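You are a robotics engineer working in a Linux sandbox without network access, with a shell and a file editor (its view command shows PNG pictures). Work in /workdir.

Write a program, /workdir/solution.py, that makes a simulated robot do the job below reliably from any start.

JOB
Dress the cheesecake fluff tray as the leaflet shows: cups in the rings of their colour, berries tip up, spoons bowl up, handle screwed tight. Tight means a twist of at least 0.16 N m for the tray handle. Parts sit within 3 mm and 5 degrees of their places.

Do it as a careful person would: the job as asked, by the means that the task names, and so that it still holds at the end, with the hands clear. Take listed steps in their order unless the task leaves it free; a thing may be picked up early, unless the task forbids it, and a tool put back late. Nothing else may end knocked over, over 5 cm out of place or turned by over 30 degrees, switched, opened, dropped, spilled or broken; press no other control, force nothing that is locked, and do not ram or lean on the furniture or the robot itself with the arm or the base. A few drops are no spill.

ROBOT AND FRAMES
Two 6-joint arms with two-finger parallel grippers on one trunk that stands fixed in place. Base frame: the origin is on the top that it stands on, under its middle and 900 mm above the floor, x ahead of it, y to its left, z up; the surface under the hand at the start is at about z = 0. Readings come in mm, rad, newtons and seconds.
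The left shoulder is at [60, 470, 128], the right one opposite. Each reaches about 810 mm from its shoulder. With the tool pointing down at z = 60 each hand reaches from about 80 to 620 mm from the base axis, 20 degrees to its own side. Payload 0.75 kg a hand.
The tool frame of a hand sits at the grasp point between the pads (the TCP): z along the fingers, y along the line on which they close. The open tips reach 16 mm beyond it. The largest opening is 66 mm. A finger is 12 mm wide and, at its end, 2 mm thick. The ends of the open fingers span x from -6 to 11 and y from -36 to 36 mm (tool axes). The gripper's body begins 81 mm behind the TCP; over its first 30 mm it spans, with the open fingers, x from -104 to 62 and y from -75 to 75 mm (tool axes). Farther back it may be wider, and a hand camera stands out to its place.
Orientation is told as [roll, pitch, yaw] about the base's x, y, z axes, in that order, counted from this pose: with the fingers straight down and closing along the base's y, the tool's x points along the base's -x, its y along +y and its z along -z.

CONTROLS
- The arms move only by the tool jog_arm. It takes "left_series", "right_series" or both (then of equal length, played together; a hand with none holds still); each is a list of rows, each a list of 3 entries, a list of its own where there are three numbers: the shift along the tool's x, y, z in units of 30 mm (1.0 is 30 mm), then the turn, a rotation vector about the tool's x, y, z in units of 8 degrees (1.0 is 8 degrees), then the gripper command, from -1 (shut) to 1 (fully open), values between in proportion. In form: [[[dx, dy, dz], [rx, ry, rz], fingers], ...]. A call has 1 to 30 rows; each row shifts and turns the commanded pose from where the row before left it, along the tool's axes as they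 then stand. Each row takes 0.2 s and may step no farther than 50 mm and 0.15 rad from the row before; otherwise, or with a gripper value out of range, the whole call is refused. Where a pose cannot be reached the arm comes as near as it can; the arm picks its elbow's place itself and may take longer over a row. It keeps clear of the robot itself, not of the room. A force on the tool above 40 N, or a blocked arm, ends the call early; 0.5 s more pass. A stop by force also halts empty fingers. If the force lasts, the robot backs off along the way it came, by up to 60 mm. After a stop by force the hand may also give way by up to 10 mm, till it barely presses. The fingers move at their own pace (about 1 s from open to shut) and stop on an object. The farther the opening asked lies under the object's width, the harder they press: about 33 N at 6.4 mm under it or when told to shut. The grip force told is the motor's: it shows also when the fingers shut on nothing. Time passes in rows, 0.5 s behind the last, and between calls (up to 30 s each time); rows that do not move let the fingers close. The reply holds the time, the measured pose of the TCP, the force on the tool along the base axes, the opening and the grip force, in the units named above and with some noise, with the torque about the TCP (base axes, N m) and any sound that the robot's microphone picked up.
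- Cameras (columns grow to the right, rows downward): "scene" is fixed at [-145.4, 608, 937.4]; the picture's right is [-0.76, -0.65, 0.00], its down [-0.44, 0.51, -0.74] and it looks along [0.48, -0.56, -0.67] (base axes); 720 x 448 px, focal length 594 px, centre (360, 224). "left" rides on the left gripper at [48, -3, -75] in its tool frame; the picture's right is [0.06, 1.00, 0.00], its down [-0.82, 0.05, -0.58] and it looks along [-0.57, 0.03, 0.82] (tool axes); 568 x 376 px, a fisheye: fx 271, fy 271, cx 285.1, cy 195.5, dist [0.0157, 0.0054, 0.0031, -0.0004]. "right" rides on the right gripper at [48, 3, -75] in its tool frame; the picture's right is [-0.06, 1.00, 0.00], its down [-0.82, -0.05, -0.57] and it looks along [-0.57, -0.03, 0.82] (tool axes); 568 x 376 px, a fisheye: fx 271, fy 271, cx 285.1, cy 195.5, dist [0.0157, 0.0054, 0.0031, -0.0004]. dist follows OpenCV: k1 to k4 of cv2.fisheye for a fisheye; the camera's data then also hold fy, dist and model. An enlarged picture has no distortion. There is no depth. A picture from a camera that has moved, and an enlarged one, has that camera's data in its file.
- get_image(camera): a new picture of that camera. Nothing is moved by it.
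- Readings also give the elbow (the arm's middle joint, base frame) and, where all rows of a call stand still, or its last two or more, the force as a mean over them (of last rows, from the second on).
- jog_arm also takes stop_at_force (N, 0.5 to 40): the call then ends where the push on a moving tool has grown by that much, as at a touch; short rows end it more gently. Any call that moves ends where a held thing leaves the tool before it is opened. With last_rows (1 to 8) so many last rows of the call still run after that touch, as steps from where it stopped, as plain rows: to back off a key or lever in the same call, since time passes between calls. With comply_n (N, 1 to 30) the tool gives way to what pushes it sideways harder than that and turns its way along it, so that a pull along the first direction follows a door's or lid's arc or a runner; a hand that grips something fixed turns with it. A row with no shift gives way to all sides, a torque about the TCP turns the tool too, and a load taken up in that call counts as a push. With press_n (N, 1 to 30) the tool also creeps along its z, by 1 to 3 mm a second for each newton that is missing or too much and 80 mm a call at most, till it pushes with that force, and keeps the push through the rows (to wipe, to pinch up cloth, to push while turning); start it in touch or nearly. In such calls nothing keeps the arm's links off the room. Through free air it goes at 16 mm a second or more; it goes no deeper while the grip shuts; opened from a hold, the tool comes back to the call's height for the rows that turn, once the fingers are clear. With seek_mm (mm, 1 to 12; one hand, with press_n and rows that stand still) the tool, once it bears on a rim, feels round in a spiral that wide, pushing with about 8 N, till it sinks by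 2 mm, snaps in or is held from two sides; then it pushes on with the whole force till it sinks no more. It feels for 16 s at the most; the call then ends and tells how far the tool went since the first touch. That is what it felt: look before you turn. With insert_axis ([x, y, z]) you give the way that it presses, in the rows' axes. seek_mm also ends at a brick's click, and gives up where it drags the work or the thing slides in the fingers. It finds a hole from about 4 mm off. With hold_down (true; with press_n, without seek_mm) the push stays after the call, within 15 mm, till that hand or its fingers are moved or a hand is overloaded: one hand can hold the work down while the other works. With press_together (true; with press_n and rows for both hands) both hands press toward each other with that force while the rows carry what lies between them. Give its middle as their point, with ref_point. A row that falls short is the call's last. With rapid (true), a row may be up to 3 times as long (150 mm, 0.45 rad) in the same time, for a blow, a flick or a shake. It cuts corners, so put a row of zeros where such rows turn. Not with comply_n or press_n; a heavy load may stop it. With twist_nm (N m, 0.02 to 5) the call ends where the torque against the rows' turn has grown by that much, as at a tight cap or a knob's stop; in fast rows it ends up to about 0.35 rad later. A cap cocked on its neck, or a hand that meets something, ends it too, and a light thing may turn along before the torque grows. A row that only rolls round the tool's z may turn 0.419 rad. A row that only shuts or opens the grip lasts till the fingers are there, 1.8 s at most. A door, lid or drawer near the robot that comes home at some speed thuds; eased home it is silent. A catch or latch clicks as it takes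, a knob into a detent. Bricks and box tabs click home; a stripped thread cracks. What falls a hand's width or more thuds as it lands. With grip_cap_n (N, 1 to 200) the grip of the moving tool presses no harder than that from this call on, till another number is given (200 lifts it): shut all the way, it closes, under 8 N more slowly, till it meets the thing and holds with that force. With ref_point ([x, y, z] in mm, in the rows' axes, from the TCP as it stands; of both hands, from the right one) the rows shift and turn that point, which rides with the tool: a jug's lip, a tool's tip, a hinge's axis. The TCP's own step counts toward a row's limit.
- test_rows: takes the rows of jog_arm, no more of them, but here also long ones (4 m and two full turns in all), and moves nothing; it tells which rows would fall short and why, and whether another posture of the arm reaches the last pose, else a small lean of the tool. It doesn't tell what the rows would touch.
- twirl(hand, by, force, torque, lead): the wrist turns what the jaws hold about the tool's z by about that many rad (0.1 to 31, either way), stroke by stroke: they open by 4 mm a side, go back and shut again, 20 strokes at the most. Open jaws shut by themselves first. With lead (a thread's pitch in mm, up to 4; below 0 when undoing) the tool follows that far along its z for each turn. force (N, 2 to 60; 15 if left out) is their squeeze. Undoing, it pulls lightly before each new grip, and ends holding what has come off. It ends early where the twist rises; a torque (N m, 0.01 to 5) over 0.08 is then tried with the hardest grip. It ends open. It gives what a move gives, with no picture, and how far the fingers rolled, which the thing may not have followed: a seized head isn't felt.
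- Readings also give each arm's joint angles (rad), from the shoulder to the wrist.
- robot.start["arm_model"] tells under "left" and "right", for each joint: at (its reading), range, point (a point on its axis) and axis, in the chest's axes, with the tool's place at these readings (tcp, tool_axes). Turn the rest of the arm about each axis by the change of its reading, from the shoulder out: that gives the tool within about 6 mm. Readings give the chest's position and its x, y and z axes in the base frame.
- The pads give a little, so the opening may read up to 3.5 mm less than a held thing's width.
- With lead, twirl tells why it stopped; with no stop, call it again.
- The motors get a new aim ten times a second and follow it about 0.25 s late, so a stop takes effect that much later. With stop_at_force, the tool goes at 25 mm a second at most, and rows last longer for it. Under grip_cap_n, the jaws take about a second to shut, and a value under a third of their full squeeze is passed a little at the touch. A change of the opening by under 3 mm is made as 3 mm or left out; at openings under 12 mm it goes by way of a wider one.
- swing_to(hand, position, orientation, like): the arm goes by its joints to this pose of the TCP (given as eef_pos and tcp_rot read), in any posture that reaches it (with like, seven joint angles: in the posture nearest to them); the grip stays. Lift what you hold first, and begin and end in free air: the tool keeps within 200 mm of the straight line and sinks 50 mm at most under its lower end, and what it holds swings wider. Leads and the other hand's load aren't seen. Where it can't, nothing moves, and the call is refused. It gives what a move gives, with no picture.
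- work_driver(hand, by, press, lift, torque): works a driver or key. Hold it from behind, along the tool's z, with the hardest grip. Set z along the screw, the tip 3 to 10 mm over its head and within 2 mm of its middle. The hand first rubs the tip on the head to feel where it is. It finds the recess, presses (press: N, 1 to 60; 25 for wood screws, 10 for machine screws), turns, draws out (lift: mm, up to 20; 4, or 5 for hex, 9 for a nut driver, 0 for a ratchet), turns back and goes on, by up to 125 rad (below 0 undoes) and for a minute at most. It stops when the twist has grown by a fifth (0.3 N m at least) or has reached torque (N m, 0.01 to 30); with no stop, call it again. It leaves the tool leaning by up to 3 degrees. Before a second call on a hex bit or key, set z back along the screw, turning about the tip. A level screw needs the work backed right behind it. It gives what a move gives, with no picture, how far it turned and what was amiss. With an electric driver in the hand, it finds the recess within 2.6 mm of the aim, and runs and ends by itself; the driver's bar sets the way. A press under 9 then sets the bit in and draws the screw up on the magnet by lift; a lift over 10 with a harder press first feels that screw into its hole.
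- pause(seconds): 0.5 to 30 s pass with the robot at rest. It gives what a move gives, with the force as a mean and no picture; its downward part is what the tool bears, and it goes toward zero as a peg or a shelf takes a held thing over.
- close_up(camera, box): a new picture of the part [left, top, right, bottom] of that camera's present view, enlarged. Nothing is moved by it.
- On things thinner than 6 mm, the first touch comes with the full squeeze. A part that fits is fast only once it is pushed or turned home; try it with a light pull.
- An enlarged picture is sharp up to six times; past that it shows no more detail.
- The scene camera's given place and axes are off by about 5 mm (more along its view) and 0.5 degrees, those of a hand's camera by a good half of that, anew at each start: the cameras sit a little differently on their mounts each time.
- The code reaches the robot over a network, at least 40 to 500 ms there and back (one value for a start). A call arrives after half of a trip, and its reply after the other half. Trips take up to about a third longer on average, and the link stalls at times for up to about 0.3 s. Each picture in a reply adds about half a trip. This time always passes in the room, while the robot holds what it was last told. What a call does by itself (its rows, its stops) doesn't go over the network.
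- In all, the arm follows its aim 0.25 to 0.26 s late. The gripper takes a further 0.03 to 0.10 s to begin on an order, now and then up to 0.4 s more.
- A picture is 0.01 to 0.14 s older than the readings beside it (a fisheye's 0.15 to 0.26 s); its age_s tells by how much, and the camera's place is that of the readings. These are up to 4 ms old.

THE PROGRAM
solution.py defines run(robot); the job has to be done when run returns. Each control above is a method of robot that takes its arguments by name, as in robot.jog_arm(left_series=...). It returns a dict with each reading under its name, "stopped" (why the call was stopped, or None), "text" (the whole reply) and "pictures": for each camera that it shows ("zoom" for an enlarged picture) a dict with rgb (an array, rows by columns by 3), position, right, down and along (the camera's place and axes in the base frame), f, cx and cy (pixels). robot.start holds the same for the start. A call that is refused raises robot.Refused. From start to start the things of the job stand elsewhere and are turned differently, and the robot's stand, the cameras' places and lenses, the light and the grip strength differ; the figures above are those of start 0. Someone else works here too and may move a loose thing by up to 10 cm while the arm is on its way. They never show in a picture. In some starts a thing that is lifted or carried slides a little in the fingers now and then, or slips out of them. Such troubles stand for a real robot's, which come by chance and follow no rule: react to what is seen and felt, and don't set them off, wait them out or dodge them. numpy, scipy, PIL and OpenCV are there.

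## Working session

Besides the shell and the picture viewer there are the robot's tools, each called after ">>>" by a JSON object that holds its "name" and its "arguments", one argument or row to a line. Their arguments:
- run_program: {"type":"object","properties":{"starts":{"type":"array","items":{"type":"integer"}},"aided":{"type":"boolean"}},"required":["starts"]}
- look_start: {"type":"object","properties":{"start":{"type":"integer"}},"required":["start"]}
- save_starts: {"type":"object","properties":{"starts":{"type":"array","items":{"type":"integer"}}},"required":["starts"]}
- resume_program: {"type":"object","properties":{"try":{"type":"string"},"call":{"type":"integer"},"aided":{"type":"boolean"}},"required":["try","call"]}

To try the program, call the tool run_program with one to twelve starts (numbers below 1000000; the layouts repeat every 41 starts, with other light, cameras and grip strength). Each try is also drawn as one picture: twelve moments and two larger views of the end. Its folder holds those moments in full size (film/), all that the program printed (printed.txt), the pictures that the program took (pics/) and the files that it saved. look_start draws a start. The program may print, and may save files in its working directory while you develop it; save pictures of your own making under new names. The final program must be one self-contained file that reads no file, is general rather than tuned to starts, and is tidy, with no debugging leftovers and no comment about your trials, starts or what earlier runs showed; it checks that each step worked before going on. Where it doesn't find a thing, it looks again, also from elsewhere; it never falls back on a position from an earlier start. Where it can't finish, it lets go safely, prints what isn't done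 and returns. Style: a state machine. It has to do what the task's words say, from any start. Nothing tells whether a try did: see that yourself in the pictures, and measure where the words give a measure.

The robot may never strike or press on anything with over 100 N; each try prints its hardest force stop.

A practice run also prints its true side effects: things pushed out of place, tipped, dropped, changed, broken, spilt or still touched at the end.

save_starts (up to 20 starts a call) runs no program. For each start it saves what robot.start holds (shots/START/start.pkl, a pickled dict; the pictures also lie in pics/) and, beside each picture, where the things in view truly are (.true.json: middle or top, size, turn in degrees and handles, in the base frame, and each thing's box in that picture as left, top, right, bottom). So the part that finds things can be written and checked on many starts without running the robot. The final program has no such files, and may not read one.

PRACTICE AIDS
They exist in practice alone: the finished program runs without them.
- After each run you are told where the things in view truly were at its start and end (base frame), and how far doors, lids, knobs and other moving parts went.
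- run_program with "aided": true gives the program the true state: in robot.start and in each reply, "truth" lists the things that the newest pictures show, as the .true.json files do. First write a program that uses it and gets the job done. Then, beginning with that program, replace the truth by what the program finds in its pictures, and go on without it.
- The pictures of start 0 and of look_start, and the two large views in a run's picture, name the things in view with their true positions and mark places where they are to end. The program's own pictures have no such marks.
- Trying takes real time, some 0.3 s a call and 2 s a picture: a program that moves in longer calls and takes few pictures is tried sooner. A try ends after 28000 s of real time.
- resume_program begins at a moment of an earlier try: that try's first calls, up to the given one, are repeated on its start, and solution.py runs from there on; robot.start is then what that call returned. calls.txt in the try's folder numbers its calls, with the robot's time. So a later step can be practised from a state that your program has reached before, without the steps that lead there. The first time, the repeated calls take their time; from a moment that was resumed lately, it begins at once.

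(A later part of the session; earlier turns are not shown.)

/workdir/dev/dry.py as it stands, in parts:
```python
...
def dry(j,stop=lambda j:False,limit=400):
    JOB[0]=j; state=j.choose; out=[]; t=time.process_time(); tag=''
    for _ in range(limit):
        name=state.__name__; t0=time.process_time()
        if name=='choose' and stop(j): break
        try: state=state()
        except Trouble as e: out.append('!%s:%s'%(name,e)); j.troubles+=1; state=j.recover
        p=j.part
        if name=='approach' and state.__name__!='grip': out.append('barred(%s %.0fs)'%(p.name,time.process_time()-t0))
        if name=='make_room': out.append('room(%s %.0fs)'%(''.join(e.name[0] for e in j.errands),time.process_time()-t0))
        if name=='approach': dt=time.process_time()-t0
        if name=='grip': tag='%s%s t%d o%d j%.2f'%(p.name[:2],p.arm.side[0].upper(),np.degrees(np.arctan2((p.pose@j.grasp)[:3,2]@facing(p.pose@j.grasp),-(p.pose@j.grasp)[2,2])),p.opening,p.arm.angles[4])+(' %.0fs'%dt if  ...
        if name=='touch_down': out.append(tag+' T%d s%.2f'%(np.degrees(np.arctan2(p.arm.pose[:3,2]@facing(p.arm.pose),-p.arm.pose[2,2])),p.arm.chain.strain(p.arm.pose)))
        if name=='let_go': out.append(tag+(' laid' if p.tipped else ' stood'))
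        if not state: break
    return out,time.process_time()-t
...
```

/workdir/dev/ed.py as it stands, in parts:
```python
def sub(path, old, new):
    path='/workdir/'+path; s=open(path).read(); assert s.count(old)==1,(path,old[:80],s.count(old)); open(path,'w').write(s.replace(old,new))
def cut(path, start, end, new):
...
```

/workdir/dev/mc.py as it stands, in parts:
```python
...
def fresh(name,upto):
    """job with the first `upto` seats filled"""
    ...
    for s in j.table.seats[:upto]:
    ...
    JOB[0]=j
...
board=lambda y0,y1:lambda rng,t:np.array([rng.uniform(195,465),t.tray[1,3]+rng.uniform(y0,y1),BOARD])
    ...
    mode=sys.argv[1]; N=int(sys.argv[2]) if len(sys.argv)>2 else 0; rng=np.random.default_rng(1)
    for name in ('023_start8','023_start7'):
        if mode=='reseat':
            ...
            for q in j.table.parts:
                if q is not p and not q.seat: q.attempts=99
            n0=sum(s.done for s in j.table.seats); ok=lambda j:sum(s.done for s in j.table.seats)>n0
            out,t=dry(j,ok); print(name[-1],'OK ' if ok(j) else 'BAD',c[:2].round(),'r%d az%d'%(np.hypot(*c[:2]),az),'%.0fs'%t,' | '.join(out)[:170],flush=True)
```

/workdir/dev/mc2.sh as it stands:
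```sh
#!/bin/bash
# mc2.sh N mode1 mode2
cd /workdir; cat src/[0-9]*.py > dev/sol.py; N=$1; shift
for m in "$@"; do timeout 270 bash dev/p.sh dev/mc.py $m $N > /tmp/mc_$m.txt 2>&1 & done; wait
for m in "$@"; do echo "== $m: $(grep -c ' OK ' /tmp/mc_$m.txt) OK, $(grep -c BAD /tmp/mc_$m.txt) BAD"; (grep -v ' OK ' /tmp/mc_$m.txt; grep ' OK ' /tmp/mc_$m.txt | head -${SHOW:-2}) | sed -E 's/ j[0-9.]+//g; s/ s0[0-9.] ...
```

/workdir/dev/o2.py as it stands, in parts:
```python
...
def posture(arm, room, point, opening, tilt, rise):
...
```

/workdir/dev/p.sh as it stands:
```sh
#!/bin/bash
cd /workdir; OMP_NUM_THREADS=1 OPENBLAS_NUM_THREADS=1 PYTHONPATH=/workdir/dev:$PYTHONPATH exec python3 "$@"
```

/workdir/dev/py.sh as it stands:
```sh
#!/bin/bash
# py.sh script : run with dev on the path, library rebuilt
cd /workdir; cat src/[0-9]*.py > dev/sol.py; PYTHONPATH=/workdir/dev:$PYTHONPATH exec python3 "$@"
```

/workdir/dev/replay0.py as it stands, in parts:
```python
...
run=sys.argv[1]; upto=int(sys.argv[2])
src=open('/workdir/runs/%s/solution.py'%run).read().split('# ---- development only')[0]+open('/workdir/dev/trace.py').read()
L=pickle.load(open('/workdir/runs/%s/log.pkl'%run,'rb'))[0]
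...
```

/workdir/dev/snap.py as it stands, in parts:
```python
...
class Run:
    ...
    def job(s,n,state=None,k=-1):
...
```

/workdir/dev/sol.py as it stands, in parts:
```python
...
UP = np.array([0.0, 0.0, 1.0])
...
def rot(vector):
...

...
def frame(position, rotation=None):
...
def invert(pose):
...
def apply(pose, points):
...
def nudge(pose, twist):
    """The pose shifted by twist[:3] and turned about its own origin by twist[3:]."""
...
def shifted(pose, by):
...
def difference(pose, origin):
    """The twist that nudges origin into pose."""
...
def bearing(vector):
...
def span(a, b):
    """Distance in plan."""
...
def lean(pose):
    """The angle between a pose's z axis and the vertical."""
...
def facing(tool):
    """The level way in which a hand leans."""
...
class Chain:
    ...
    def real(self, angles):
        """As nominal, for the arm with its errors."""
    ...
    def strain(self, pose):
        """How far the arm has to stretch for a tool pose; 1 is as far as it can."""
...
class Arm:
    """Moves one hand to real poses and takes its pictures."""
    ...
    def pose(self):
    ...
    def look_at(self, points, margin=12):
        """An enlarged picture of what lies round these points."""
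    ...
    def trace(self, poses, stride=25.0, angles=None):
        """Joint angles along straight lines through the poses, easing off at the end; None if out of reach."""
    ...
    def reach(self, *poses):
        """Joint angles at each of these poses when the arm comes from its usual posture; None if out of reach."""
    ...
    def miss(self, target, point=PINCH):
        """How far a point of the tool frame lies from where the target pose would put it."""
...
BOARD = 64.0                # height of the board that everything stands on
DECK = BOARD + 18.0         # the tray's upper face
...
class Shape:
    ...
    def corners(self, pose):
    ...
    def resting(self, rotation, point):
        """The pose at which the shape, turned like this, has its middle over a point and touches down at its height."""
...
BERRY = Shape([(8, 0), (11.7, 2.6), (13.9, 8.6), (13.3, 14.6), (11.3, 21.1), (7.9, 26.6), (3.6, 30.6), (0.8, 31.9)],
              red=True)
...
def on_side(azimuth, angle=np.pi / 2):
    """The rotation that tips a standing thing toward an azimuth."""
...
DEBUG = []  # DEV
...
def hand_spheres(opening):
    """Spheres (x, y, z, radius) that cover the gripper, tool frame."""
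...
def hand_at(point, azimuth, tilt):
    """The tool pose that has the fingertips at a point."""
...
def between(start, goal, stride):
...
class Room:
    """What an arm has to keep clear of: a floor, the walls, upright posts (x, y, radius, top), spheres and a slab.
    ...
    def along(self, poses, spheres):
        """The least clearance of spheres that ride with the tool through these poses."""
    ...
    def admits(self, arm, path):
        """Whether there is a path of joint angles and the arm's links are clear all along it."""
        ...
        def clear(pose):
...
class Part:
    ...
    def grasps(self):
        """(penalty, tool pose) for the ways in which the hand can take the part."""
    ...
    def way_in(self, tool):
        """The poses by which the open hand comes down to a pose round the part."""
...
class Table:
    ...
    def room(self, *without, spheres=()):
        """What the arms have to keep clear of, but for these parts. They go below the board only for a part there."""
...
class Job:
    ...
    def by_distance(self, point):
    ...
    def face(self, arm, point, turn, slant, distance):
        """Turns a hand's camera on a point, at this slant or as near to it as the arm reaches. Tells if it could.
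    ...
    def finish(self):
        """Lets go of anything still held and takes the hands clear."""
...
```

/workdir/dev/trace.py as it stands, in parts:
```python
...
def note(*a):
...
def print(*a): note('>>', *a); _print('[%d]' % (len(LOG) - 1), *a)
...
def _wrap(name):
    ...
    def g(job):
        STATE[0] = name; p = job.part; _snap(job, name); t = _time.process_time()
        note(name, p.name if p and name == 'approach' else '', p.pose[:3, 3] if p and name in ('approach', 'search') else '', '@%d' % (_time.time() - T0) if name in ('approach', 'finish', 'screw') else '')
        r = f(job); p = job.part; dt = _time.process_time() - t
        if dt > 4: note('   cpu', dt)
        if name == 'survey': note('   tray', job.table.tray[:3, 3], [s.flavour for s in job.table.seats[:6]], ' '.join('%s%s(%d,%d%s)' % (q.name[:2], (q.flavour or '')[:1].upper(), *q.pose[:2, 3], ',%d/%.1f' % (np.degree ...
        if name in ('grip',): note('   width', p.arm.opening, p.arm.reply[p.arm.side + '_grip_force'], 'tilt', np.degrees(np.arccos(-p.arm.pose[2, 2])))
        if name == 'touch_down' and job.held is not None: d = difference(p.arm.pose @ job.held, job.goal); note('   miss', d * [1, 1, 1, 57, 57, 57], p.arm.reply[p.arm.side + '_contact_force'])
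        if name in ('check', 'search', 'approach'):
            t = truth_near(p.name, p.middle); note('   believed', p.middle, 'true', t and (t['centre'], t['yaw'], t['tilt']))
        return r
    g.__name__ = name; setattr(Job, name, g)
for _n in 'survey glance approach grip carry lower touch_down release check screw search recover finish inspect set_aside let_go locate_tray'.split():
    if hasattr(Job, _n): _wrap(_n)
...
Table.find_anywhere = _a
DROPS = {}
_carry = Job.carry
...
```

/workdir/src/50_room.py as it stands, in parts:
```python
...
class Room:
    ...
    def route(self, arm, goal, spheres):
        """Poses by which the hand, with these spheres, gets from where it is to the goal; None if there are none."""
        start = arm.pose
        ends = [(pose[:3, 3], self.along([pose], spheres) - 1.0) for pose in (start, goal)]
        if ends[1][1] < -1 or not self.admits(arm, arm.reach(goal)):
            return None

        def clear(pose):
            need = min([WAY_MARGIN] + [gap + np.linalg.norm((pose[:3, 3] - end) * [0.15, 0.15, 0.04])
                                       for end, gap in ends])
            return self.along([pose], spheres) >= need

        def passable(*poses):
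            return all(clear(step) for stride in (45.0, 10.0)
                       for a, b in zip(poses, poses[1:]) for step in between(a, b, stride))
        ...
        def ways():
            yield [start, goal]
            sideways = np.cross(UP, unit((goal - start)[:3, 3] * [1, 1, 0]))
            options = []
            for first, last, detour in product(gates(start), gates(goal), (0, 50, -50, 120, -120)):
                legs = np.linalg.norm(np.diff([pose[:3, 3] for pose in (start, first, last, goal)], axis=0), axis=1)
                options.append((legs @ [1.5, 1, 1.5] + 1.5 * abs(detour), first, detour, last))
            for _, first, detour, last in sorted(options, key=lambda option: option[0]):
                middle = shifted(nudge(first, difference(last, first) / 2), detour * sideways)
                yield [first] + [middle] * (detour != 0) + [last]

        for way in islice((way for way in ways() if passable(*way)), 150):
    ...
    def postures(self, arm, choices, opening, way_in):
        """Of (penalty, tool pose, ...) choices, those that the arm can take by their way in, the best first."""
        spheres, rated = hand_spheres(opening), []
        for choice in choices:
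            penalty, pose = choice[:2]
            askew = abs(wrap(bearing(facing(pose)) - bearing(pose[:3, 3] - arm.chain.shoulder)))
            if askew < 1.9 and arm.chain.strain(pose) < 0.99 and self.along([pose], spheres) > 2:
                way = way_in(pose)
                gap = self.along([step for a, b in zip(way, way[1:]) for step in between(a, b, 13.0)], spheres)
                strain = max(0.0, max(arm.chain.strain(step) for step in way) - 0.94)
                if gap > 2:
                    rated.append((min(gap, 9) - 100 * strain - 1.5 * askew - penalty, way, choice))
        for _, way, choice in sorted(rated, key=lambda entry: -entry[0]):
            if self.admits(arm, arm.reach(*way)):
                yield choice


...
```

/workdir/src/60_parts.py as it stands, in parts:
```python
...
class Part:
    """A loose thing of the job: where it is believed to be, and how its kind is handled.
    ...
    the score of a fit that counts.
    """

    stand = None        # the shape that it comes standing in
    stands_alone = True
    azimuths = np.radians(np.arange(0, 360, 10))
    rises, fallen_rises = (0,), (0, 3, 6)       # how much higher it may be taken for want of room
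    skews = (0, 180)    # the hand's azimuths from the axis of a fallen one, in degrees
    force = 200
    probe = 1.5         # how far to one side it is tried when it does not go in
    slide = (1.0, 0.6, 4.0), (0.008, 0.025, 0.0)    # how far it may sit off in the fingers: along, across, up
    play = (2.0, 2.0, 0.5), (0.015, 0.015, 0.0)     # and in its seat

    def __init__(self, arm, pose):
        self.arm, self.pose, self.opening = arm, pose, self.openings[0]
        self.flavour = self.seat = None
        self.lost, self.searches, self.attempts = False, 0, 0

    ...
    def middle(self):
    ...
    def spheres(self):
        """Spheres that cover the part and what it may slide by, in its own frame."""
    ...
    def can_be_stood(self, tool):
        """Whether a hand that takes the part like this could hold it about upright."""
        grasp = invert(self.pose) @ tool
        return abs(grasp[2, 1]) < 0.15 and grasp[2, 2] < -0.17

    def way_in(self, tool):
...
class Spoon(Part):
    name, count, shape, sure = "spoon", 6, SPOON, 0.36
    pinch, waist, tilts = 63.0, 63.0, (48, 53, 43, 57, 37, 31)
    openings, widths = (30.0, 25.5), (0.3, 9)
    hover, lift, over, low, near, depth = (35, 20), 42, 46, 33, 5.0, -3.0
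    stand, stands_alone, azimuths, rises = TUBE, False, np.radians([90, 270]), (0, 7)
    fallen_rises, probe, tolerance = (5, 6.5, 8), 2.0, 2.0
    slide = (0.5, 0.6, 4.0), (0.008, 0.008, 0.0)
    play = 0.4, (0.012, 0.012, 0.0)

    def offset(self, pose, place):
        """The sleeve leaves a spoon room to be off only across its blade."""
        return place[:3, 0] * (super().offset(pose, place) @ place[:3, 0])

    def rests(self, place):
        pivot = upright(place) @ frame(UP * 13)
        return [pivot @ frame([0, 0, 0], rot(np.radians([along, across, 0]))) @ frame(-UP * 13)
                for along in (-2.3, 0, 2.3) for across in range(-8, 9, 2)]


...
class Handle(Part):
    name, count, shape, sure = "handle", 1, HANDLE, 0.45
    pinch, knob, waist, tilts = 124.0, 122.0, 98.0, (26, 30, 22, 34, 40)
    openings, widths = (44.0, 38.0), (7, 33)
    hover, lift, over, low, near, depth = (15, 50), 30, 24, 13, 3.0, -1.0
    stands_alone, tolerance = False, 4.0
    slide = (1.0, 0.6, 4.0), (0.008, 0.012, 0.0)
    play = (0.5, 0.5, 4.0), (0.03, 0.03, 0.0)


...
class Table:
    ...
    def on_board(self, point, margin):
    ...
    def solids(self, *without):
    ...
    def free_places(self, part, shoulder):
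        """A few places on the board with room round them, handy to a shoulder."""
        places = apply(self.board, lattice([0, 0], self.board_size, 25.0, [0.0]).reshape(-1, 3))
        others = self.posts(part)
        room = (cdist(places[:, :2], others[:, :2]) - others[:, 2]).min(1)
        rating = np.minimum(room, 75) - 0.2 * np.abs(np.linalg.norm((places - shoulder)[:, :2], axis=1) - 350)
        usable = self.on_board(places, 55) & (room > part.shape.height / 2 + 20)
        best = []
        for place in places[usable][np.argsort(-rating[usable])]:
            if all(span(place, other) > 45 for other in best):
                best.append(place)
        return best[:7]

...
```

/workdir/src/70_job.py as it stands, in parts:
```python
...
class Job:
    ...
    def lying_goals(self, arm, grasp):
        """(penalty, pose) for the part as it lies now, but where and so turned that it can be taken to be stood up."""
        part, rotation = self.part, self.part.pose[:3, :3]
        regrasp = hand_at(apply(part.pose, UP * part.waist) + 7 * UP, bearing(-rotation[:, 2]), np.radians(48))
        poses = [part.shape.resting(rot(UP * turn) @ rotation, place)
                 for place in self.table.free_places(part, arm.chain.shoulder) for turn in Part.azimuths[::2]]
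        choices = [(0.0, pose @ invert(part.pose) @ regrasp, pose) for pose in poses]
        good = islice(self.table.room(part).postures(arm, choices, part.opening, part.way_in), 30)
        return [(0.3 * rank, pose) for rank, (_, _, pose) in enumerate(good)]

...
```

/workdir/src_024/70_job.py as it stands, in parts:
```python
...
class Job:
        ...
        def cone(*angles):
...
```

```bash
cd /workdir && bash dev/mc2.sh 5 spoon offh; bash dev/mc2.sh 4 offb offc
```

```text
== spoon: 0 OK, 10 BAD
8 BAD [  87. -178.] r197 az-139 1s barred(spoon 0s) | room( 0s)
8 BAD [ -81. -247.] r259 az-59 2s barred(spoon 2s) | room( 0s)
8 BAD [-126. -122.] r174 az-175 25s spR t47 o30 laid | barred(spoon 22s) | room( 0s)
8 BAD [  24. -248.] r248 az-23 0s barred(spoon 0s) | room(bs 0s)
8 BAD [ 124. -299.] r323 az-166 0s barred(spoon 0s) | room( 0s)
7 BAD [ -91. -194.] r214 az127 19s spR t-35 o25 laid | spL t39 o30 laid | spL t0 o30 laid | spL t0 o30 laid | spL t0 o30 laid | spL t0 o30 laid | spL t0 o30 laid |
7 BAD [-134. -247.] r280 az168 4s spR t-35 o25 laid | barred(spoon 2s) | room( 0s)
7 BAD [-116. -249.] r274 az-53 6s barred(spoon 6s) | room( 0s)
7 BAD [  53. -310.] r313 az150 0s barred(spoon 0s) | room(bs 0s)
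7 BAD [ -37. -159.] r163 az147 20s spL t27 o25 4s laid | spL t0 o30 laid | spL t0 o30 laid | spL t0 o30 laid | spL t0 o30 laid | spL t0 o30 laid | spL t0 o30 laid 
== offh: 9 OK, 1 BAD
8 BAD [-215. -116.] r244 az57 32s barred(handle 32s) | room( 0s)
8 OK  [-268. -179.] r322 az-144 4s haR t13 o44 T-73
8 OK  [-235. -168.] r288 az121 4s haR t-13 o44 T74
== offb: 7 OK, 1 BAD
8 BAD [-167. -320.] r361 az169 35s barred(berry 34s) | room( 0s)
8 OK  [-215. -116.] r244 az57 4s beR t0 o40 laid | beR t-27 o40 stood | beR t6 o40 T24
8 OK  [-180. -289.] r340 az-139 13s beR t27 o40 5s laid | beR t47 o40 stood | beR t11 o40 T23
== offc: 3 OK, 5 BAD
8 BAD [-215.  135.] r254 az57 3s barred(cup 2s) | room( 0s)
8 BAD [-268.  198.] r333 az-144 4s barred(cup 3s) | room( 0s)
7 BAD [-240.  180.] r299 az33 1s barred(cup 1s) | room( 0s)
7 BAD [-240.  284.] r371 az29 3s barred(cup 2s) | room( 1s)
7 BAD [-214.  298.] r367 az-109 2s barred(cup 1s) | room( 0s)
8 OK  [-235.  187.] r300 az121 5s cuL t0 o65 laid | cuL t13 o65 stood | cuL t30 o65 T33
8 OK  [-221.  397.] r454 az161 5s cuL t-13 o65 laid | cuL t13 o65 stood | cuL t30 o65 T33
```

```bash
cd /workdir && cat > /tmp/d2.py <<'EOF'
from mc import *
j=fresh('023_start8',18); arm=j.arms[0]; print(np.degrees(arm.chain.limits).round().tolist(), arm.chain.length, j.table.board[:3,3], j.table.board_size, np.degrees(bearing(j.table.board[:3,0])))
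def tab(pt,arm,room=None,op=44):
    az0=bearing(pt-arm.chain.shoulder); print(arm.side,pt,'dist %d'%span(pt,arm.chain.shoulder))
    for t in (-75,-60,-48,-36,-20,0,20,36,48,60):
        row=''
        for a in range(-180,180,15):
            tool=hand_at(pt,az0+np.radians(a),np.radians(t)); r=arm.reach(shifted(tool,UP*40),tool)
            row+='.' if r is None else '#' if room is None or room.admits(arm,r) and room.along([tool],hand_spheres(op))>2 else 'o'
        print('%4d'%t,row[:12],row[12:])
p=j.table.parts[12]; print(p.name)
tab(np.array([325,-10,DECK+9+98.]),arm,j.table.room(p)); tab(np.array([300,-270,BOARD+13.]),arm,Room(BOARD))
EOF
bash dev/py.sh /tmp/d2.py
```

```text
[[-175.0, 175.0], [-104.0, 70.0], [2.0, 178.0], [-175.0, 175.0], [-105.0, 126.0], [-175.0, 175.0]] 605.9371894424346 [338.8  -9.7  64. ] [390.  152.5] 90.0
handle
right [325. -10. 189.] dist 527
 -75 .#oooo...... .......#oooo
 -60 .###o#...... .......#####
 -48 .#####...... .......#####
 -36 .#####...... .......#####
 -20 .####....... ........####
   0 ............ ............
  20 ........#### #####.......
  36 .......##### ######......
  48 .......##### ######......
  60 .......#o### .###o#......
right [ 300. -270.   77.] dist 310
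 -75 .oooooooo... ....oooooooo
 -60 .oooooooooo. ..oooooooooo
 -48 .ooooooooooo oooooooooooo
 -36 .########### ############
 -20 .########### ############
   0 .########### ############
  20 .########### ############
  36 .########### ############
  48 .########### .###########
  60 ..########## .##########.
```

```bash
cd /workdir && cat > /tmp/e5.py <<'EOF'
from ed import *
J='src/70_job.py'; P='src/60_parts.py'; R='src/50_room.py'
sub(R,'if askew < 1.9 and arm.chain.strain(pose)','if askew < 2.9 and arm.chain.strain(pose)')
sub(R,'- 100 * strain - 1.5 * askew - penalty,','- 100 * strain - 1.5 * askew - 15 * (askew > 1.9) - penalty,')
sub(R,'''        if ends[1][1] < -1 or not self.admits(arm, arm.reach(goal)):
            return None
''','''        posture = arm.reach(goal)
        if ends[1][1] < -1 or not self.admits(arm, posture):
            return None
''')
sub(R,'''            options = []
''','''            halfway = arm.chain.real((arm.angles + posture[0]) / 2)[0][:3, :3]
            far_round, options = abs(posture[0][5] - arm.angles[5]) > 2.2, []
''')
sub(R,'''                middle = shifted(nudge(first, difference(last, first) / 2), detour * sideways)
                yield [first] + [middle] * (detour != 0) + [last]
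''','''                middle = frame((first + last)[:3, 3] / 2 + detour * sideways, halfway)
                yield [first] + [middle] * bool(detour or far_round) + [last]
''')
sub(P,'''        return abs(grasp[2, 1]) < 0.15 and grasp[2, 2] < -0.17
''','''        tilt = np.degrees(np.arctan2(-grasp[2, 0], -grasp[2, 2]))
        return not self.tipped or abs(grasp[2, 1]) < 0.15 and self.standing_tilts[0] < tilt < self.standing_tilts[1]

    def regrasps(self):
        """Tool poses on the fallen part, in its frame, with which it is easily stood up."""
        waist, axis = apply(self.pose, UP * self.waist) + UP * self.fallen_rises[-1], bearing(self.pose[:3, 2])
        tools = [hand_at(waist, axis + np.radians(skew), np.radians(tilt)) for skew, tilt in ((180, 48), (0, -36))]
        return [invert(self.pose) @ tool for tool in tools if self.can_be_stood(tool)]
''')
sub(P,'''    force = 200
''','''    standing_tilts = (-80, 80)  # the hand's leans at which it can stand a fallen one up
    force = 200
''')
sub(P,'''    fallen_rises, probe, tolerance = (5, 6.5, 8), 2.0, 2.0
''','''    fallen_rises, standing_tilts, probe, tolerance = (5, 6.5, 8), (-66, 0), 2.0, 2.0
''')
sub(P,'''    stands_alone, tolerance = False, 4.0
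''','''    stands_alone, standing_tilts, tolerance = False, (-66, 0), 4.0
''')
sub(P,'(room > part.shape.height / 2 + 20)','(room > min(part.shape.height / 2 + 20, 55))')
cut(J,'        part, rotation = self.part, self.part.pose[:3, :3]','        return [(0.3 * rank','''        part, table, room = self.part, self.table, self.table.room(self.part)
        poses = [part.shape.resting(rot(UP * turn) @ part.pose[:3, :3], place)
                 for place in table.free_places(part, arm.chain.shoulder) for turn in Part.azimuths[::2]]
        poses = [pose for pose in poses if table.on_board(part.shape.corners(pose), 20).all()
                 and room.along([shifted(pose, UP * 15)], part.spheres()) > 8]
        choices = [(0.0, pose @ grasp, pose) for grasp in part.regrasps() for pose in poses]
        good = islice(room.postures(arm, choices, part.opening, part.way_in), 60)
''')
sub(J,'(0.3 * rank, pose) for rank','(0.2 * rank, pose) for rank')
sub('dev/mc.py',"if q is not p and not q.seat: q.attempts=99","if q is not p and not q.seat and (kind is not Cup or type(q) is not Cup): q.attempts=99")
sub('dev/mc.py',"ok=lambda j:sum(s.done for s in j.table.seats)>n0","ok=lambda j:p.seat is not None and sum(s.done for s in j.table.seats)>n0")
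sub('dev/dry.py',"        if name=='let_go':","        if name=='set_aside': out.append('ASIDE')\n        if name=='let_go':")
EOF
bash dev/p.sh /tmp/e5.py && bash dev/mc2.sh 6 outer handle; bash dev/mc2.sh 5 spoon cupdeck
```

```text
== outer: 9 OK, 3 BAD
8 BAD [109. -28.] r112 az-170 1s barred(berry 0s) | room( 1s)
7 BAD [  33. -110.] r115 az-54 1s barred(berry 0s) | room( 0s)
7 BAD [110. -28.] r113 az15 1s barred(berry 0s) | room( 1s)
8 OK  [107.  21.] r109 az-144 15s barred(berry 0s) | room(bcb 0s) | beL t24 o40 stood | cuL t21 o65 stood | beL t27 o40 laid | cuL t28 o65 T28 | beL t30 o40 T30 |
8 OK  [  36. -106.] r111 az113 4s beR t59 o34 laid | beR t-35 o40 stood | beR t23 o40 T24
== handle: 11 OK, 1 BAD
8 BAD [ 123. -102.] r159 az-142 0s barred(handle 0s) | room( 0s)
8 OK  [ -14. -320.] r320 az161 2s haR t27 o44 T-59
8 OK  [ -81. -273.] r284 az-59 3s haR t27 o44 T-60
== spoon: 1 OK, 9 BAD
8 BAD [  87. -178.] r197 az-139 1s barred(spoon 0s) | room( 0s)
8 BAD [ -81. -247.] r259 az-59 3s barred(spoon 3s) | room( 0s)
8 BAD [  24. -248.] r248 az-23 0s barred(spoon 0s) | room(bs 0s)
8 BAD [ 124. -299.] r323 az-166 0s barred(spoon 0s) | room( 0s)
7 BAD [ -91. -194.] r214 az127 13s barred(spoon 13s) | room( 0s)
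7 BAD [-134. -247.] r280 az168 8s barred(spoon 8s) | room( 0s)
7 BAD [-116. -249.] r274 az-53 7s barred(spoon 6s) | room( 0s)
7 BAD [  53. -310.] r313 az150 0s barred(spoon 0s) | room(bs 0s)
7 BAD [ -37. -159.] r163 az147 5s barred(spoon 5s) | room( 0s)
8 OK  [-126. -122.] r174 az-175 1s spR t53 o30 T-36
== cupdeck: 10 OK, 0 BAD
8 OK  [ 62. -33.] r70 az-139 10s barred(cup 3s) | room( 0s) | cuL t38 o65 T37 | cuR t13 o65 stood | cuL t33 o65 T32 | cuL t33 o65 T33 | cuL t34 o65 T32
8 OK  [-40.  -1.] r40 az161 6s cuL t13 o65 stood | cuL t33 o65 T32 | cuL t33 o65 T32 | cuL t16 o65 T33
```

```bash
cd /workdir && cat > /tmp/d3.py <<'EOF'
from mc import *
def why(name,kind,upto,c,az,lvl=BOARD):
    j=fresh(name,upto); t=j.table; p=[p for p in t.parts if type(p) is kind and not p.seat][0]
    p.pose=p.shape.resting(on_side(np.radians(az),np.radians({Berry:108,Cup:87,Handle:88,Spoon:90}[kind])),np.r_[t.tray[:2,3]+c,lvl]); p.opening=p.openings[1]
    group=[q for q in t.parts if kind is Berry and q.stands_alone]
    room=t.room(p,*group); print(p.name,p.middle)
    for arm in j.arms:
      rows=[]
      for pen,tool in p.grasps():
        way=p.way_in(tool); gap=room.along([s for a,b in zip(way,way[1:]) for s in between(a,b,13.)],hand_spheres(p.opening)); st=max(arm.chain.strain(w) for w in way)
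        if st<1.0: rows.append((gap,'t%d az%d gap %.1f st %.2f %s'%(np.degrees(np.arctan2(tool[:3,2]@facing(tool),-tool[2,2])),np.degrees(bearing(facing(tool))),gap,st,'-' if arm.reach(*way) is None else 'R' if room.admits(arm,arm.reach(*way)) else 'x')))
      print(' ',arm.side,' | '.join(r for _,r in sorted(rows,reverse=True)[:5]))
why('023_start8',Handle,18,(123,-102),-142); why('023_start8',Spoon,8,(87,-178),-139); why('023_start8',Spoon,8,(124,-299),-166)
why('023_start8',Berry,15,(109,-28),-170,DECK); why('023_start7',Berry,15,(33,-110),-54,DECK); why('023_start7',Berry,15,(110,-28),15,DECK)
EOF
bash dev/py.sh /tmp/d3.py
```

```text
handle [ 454.3 -111.7   76.9]
  right t-13 az38 gap 2.9 st 1.00 - | t-13 az38 gap 0.9 st 1.00 - | t-13 az38 gap -1.3 st 1.00 - | t13 az-142 gap -4.1 st 0.99 - | t13 az-142 gap -4.1 st 0.99 -
  left 
spoon [ 418.3 -187.7   65.2]
  right t39 az40 gap 3.7 st 0.58 - | t39 az40 gap 2.2 st 0.58 - | t39 az40 gap 0.7 st 0.58 - | t-27 az-139 gap 0.0 st 0.65 - | t-27 az-139 gap 0.0 st 0.65 -
  left 
spoon [ 455.3 -308.7   65.2]
  right t47 az13 gap -8.4 st 0.50 - | t47 az13 gap -8.4 st 0.50 - | t27 az-166 gap -8.6 st 0.91 - | t27 az-166 gap -8.6 st 0.91 - | t27 az-166 gap -8.6 st 0.91 -
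  left 
berry [440.3 -37.7  94.3]
  right t27 az29 gap -3.8 st 0.89 R | t27 az29 gap -3.8 st 0.88 R | t27 az29 gap -3.8 st 0.88 R | t-13 az-150 gap -8.1 st 0.96 R | t-13 az-150 gap -8.1 st 0.95 R
  left t53 az-10 gap -8.6 st 0.91 R | t53 az-10 gap -8.6 st 0.90 R | t53 az-10 gap -8.6 st 0.90 R | t59 az-10 gap -8.7 st 0.89 x | t59 az-10 gap -8.7 st 0.88 x
berry [363.8 -67.6  94.3]
  right t59 az106 gap 1.3 st 0.74 R | t59 az106 gap 1.3 st 0.74 R | t59 az106 gap 1.3 st 0.73 R | t53 az106 gap 1.1 st 0.75 R | t53 az106 gap 1.1 st 0.75 R
  left t27 az-34 gap -7.2 st 0.95 R | t27 az-34 gap -7.2 st 0.95 R | t27 az-34 gap -7.2 st 0.95 R | t27 az-54 gap -7.6 st 0.94 R | t27 az-54 gap -7.6 st 0.93 R
berry [440.8  14.4  94.3]
  right t53 az-5 gap -5.9 st 0.94 R | t53 az-5 gap -5.9 st 0.93 R | t53 az-5 gap -5.9 st 0.93 R | t27 az14 gap -7.0 st 0.97 R | t27 az14 gap -7.0 st 0.97 R
  left t53 az-5 gap -5.9 st 0.85 R | t53 az-5 gap -5.9 st 0.85 R | t53 az-5 gap -5.9 st 0.85 R | t27 az14 gap -7.0 st 1.00 - | t27 az14 gap -7.0 st 1.00 -
```

```bash
cd /workdir && cat > /tmp/e6.py <<'EOF'
from ed import *
P='src/60_parts.py'
sub(P,'(room > min(part.shape.height / 2 + 20, 55))','(room > part.shape.radius + 22)')
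T='dev/trace.py'
sub(T,"set_aside let_go locate_tray'","set_aside let_go locate_tray make_room swing_back stroke'")
sub(T,"        if name in ('check', 'search', 'approach'):","""        if name == 'swing_back': note('   ends', job.cone.ends[0], job.cone.ends[1] - job.cone.ends[0], p.arm.side, 'miss', p.arm.miss(job.cone(0)[0]))
        if name == 'stroke': note('   stroke', job.strokes, job.tight, 'miss', p.arm.miss(job.cone(1)[0]))
        if name == 'make_room': note('   errands', [(e.name, e.middle.round()) for e in job.errands])
        if name == 'approach' and r.__name__ == 'grip' and (p.tipped or not job.seat): t = p.pose @ job.grasp; g = job.goal @ job.grasp; note('   plan', p.arm.side, 'tilt %d az %d -> tilt %d az %d' % tuple(np.degrees(x) for q in (t, g) for x in (np.arctan2(q[:3, 2] @ facing(q), -q[2, 2]), bearing(facing(q)))), job.goal[:3, 3], 'lean %d' % np.degrees(lean(job.goal)), job.seat)
        if name in ('check', 'search', 'approach'):""")
sub(T,"DROPS = {}","""_lie = lie_of_berry
def lie_of_berry(views, point, others):
    DEBUG[:] = [0, 0, 0]; r = _lie(views, point, others)
    if STATE[0] != 'inspect' or DEBUG[0] < 0.85: note('   lie', apply(r, UP * 13), '%d@%d r%.2f c%.2f n%d' % (np.degrees(lean(r)), np.degrees(bearing(r[:3, 2])), *DEBUG))
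    return r
_twist = Arm.twist
def _tw(arm): r = _twist(arm); TW.append(round(r, 2)); return r
Arm.twist = _tw; TW = []
DROPS = {}""")
sub(T,"job.strokes, job.tight, 'miss', p.arm.miss(job.cone(1)[0]))","job.strokes, job.tight, 'miss', p.arm.miss(job.cone(1)[0]), TW); TW.clear()")
EOF
bash dev/p.sh /tmp/e6.py && cat > dev/drop_b.py <<'EOF'


def prologue(job, tap):
    DROPS['berry'] = int(RNG.integers(0, 6))
    if RNG.uniform() < 0.7: DROPS['handle'] = 0
    if RNG.uniform() < 0.35: DROPS['cup'] = int(RNG.integers(0, 6))
    if RNG.uniform() < 0.2: DROPS['spoon'] = int(RNG.integers(0, 6))
    note('DROPS', DROPS)
def epilogue(job, tap):
    STATE[0] = 'search'
    for seat in job.table.seats[12:18]:
        if seat.done:
            p = seat.part; views = []; note('EPILOGUE', seat.rests_on.flavour)
            for arm in job.by_distance(p.middle):
                views += [arm.look_at(BERRY.corners(p.pose), 25) for st in ((50, 30, 190), (0, 5, 190), (-45, 30, 190)) if job.face(arm, p.middle, *st)]
            lie_of_berry(views, p.middle, job.table.solids(p))
            if seat is job.table.seats[14]: break
    job.finish()
EOF
bash dev/build.sh dev/trace.py dev/drop_b.py && bash dev/p.sh dev/lint.py; timeout 500 bash dev/p.sh dev/dry.py 024_start2 024_start5 | sed -E 's/ j[0-9.]+//g; s/ s0[0-9.]+//g'
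```

```text
undefined set()
unused [] []
attrs? set()
long []
024_start2 15s 19 cuL t33 o65 T33 | cuL t33 o65 T33 | cuL t33 o65 T33 | cuL t33 o65 T33 | cuL t32 o65 T33 | cuL t33 o65 T33 | spR t51 o30 T50 | spR t46 o30 T45 | spR t45 o30 T45 | spR t46 o30 T45 | spR t47 o30 T45 | spR t46 o30 T45 | beR t30 o40 T30 | beR t30 o40 T30 | beR t24 o40 T24 | beR t24 o40 T24 | beR t24 o40 T24 | beR t24 o40 T24 | haR t25 o44 T26
024_start5 15s 19 cuL t32 o65 T33 | cuL t33 o65 T33 | cuL t32 o65 T33 | cuL t33 o65 T33 | cuL t33 o65 T33 | cuL t33 o65 T33 | spR t46 o30 T45 | spR t46 o30 T45 | spR t45 o30 T45 | spR t46 o30 T45 | spR t45 o30 T45 | spR t46 o30 T45 | beR t23 o40 T23 | beR t24 o40 T24 | beR t24 o40 T24 | beR t24 o40 T24 | beR t23 o40 T24 | beR t24 o40 T24 | haR t25 o44 T25
```

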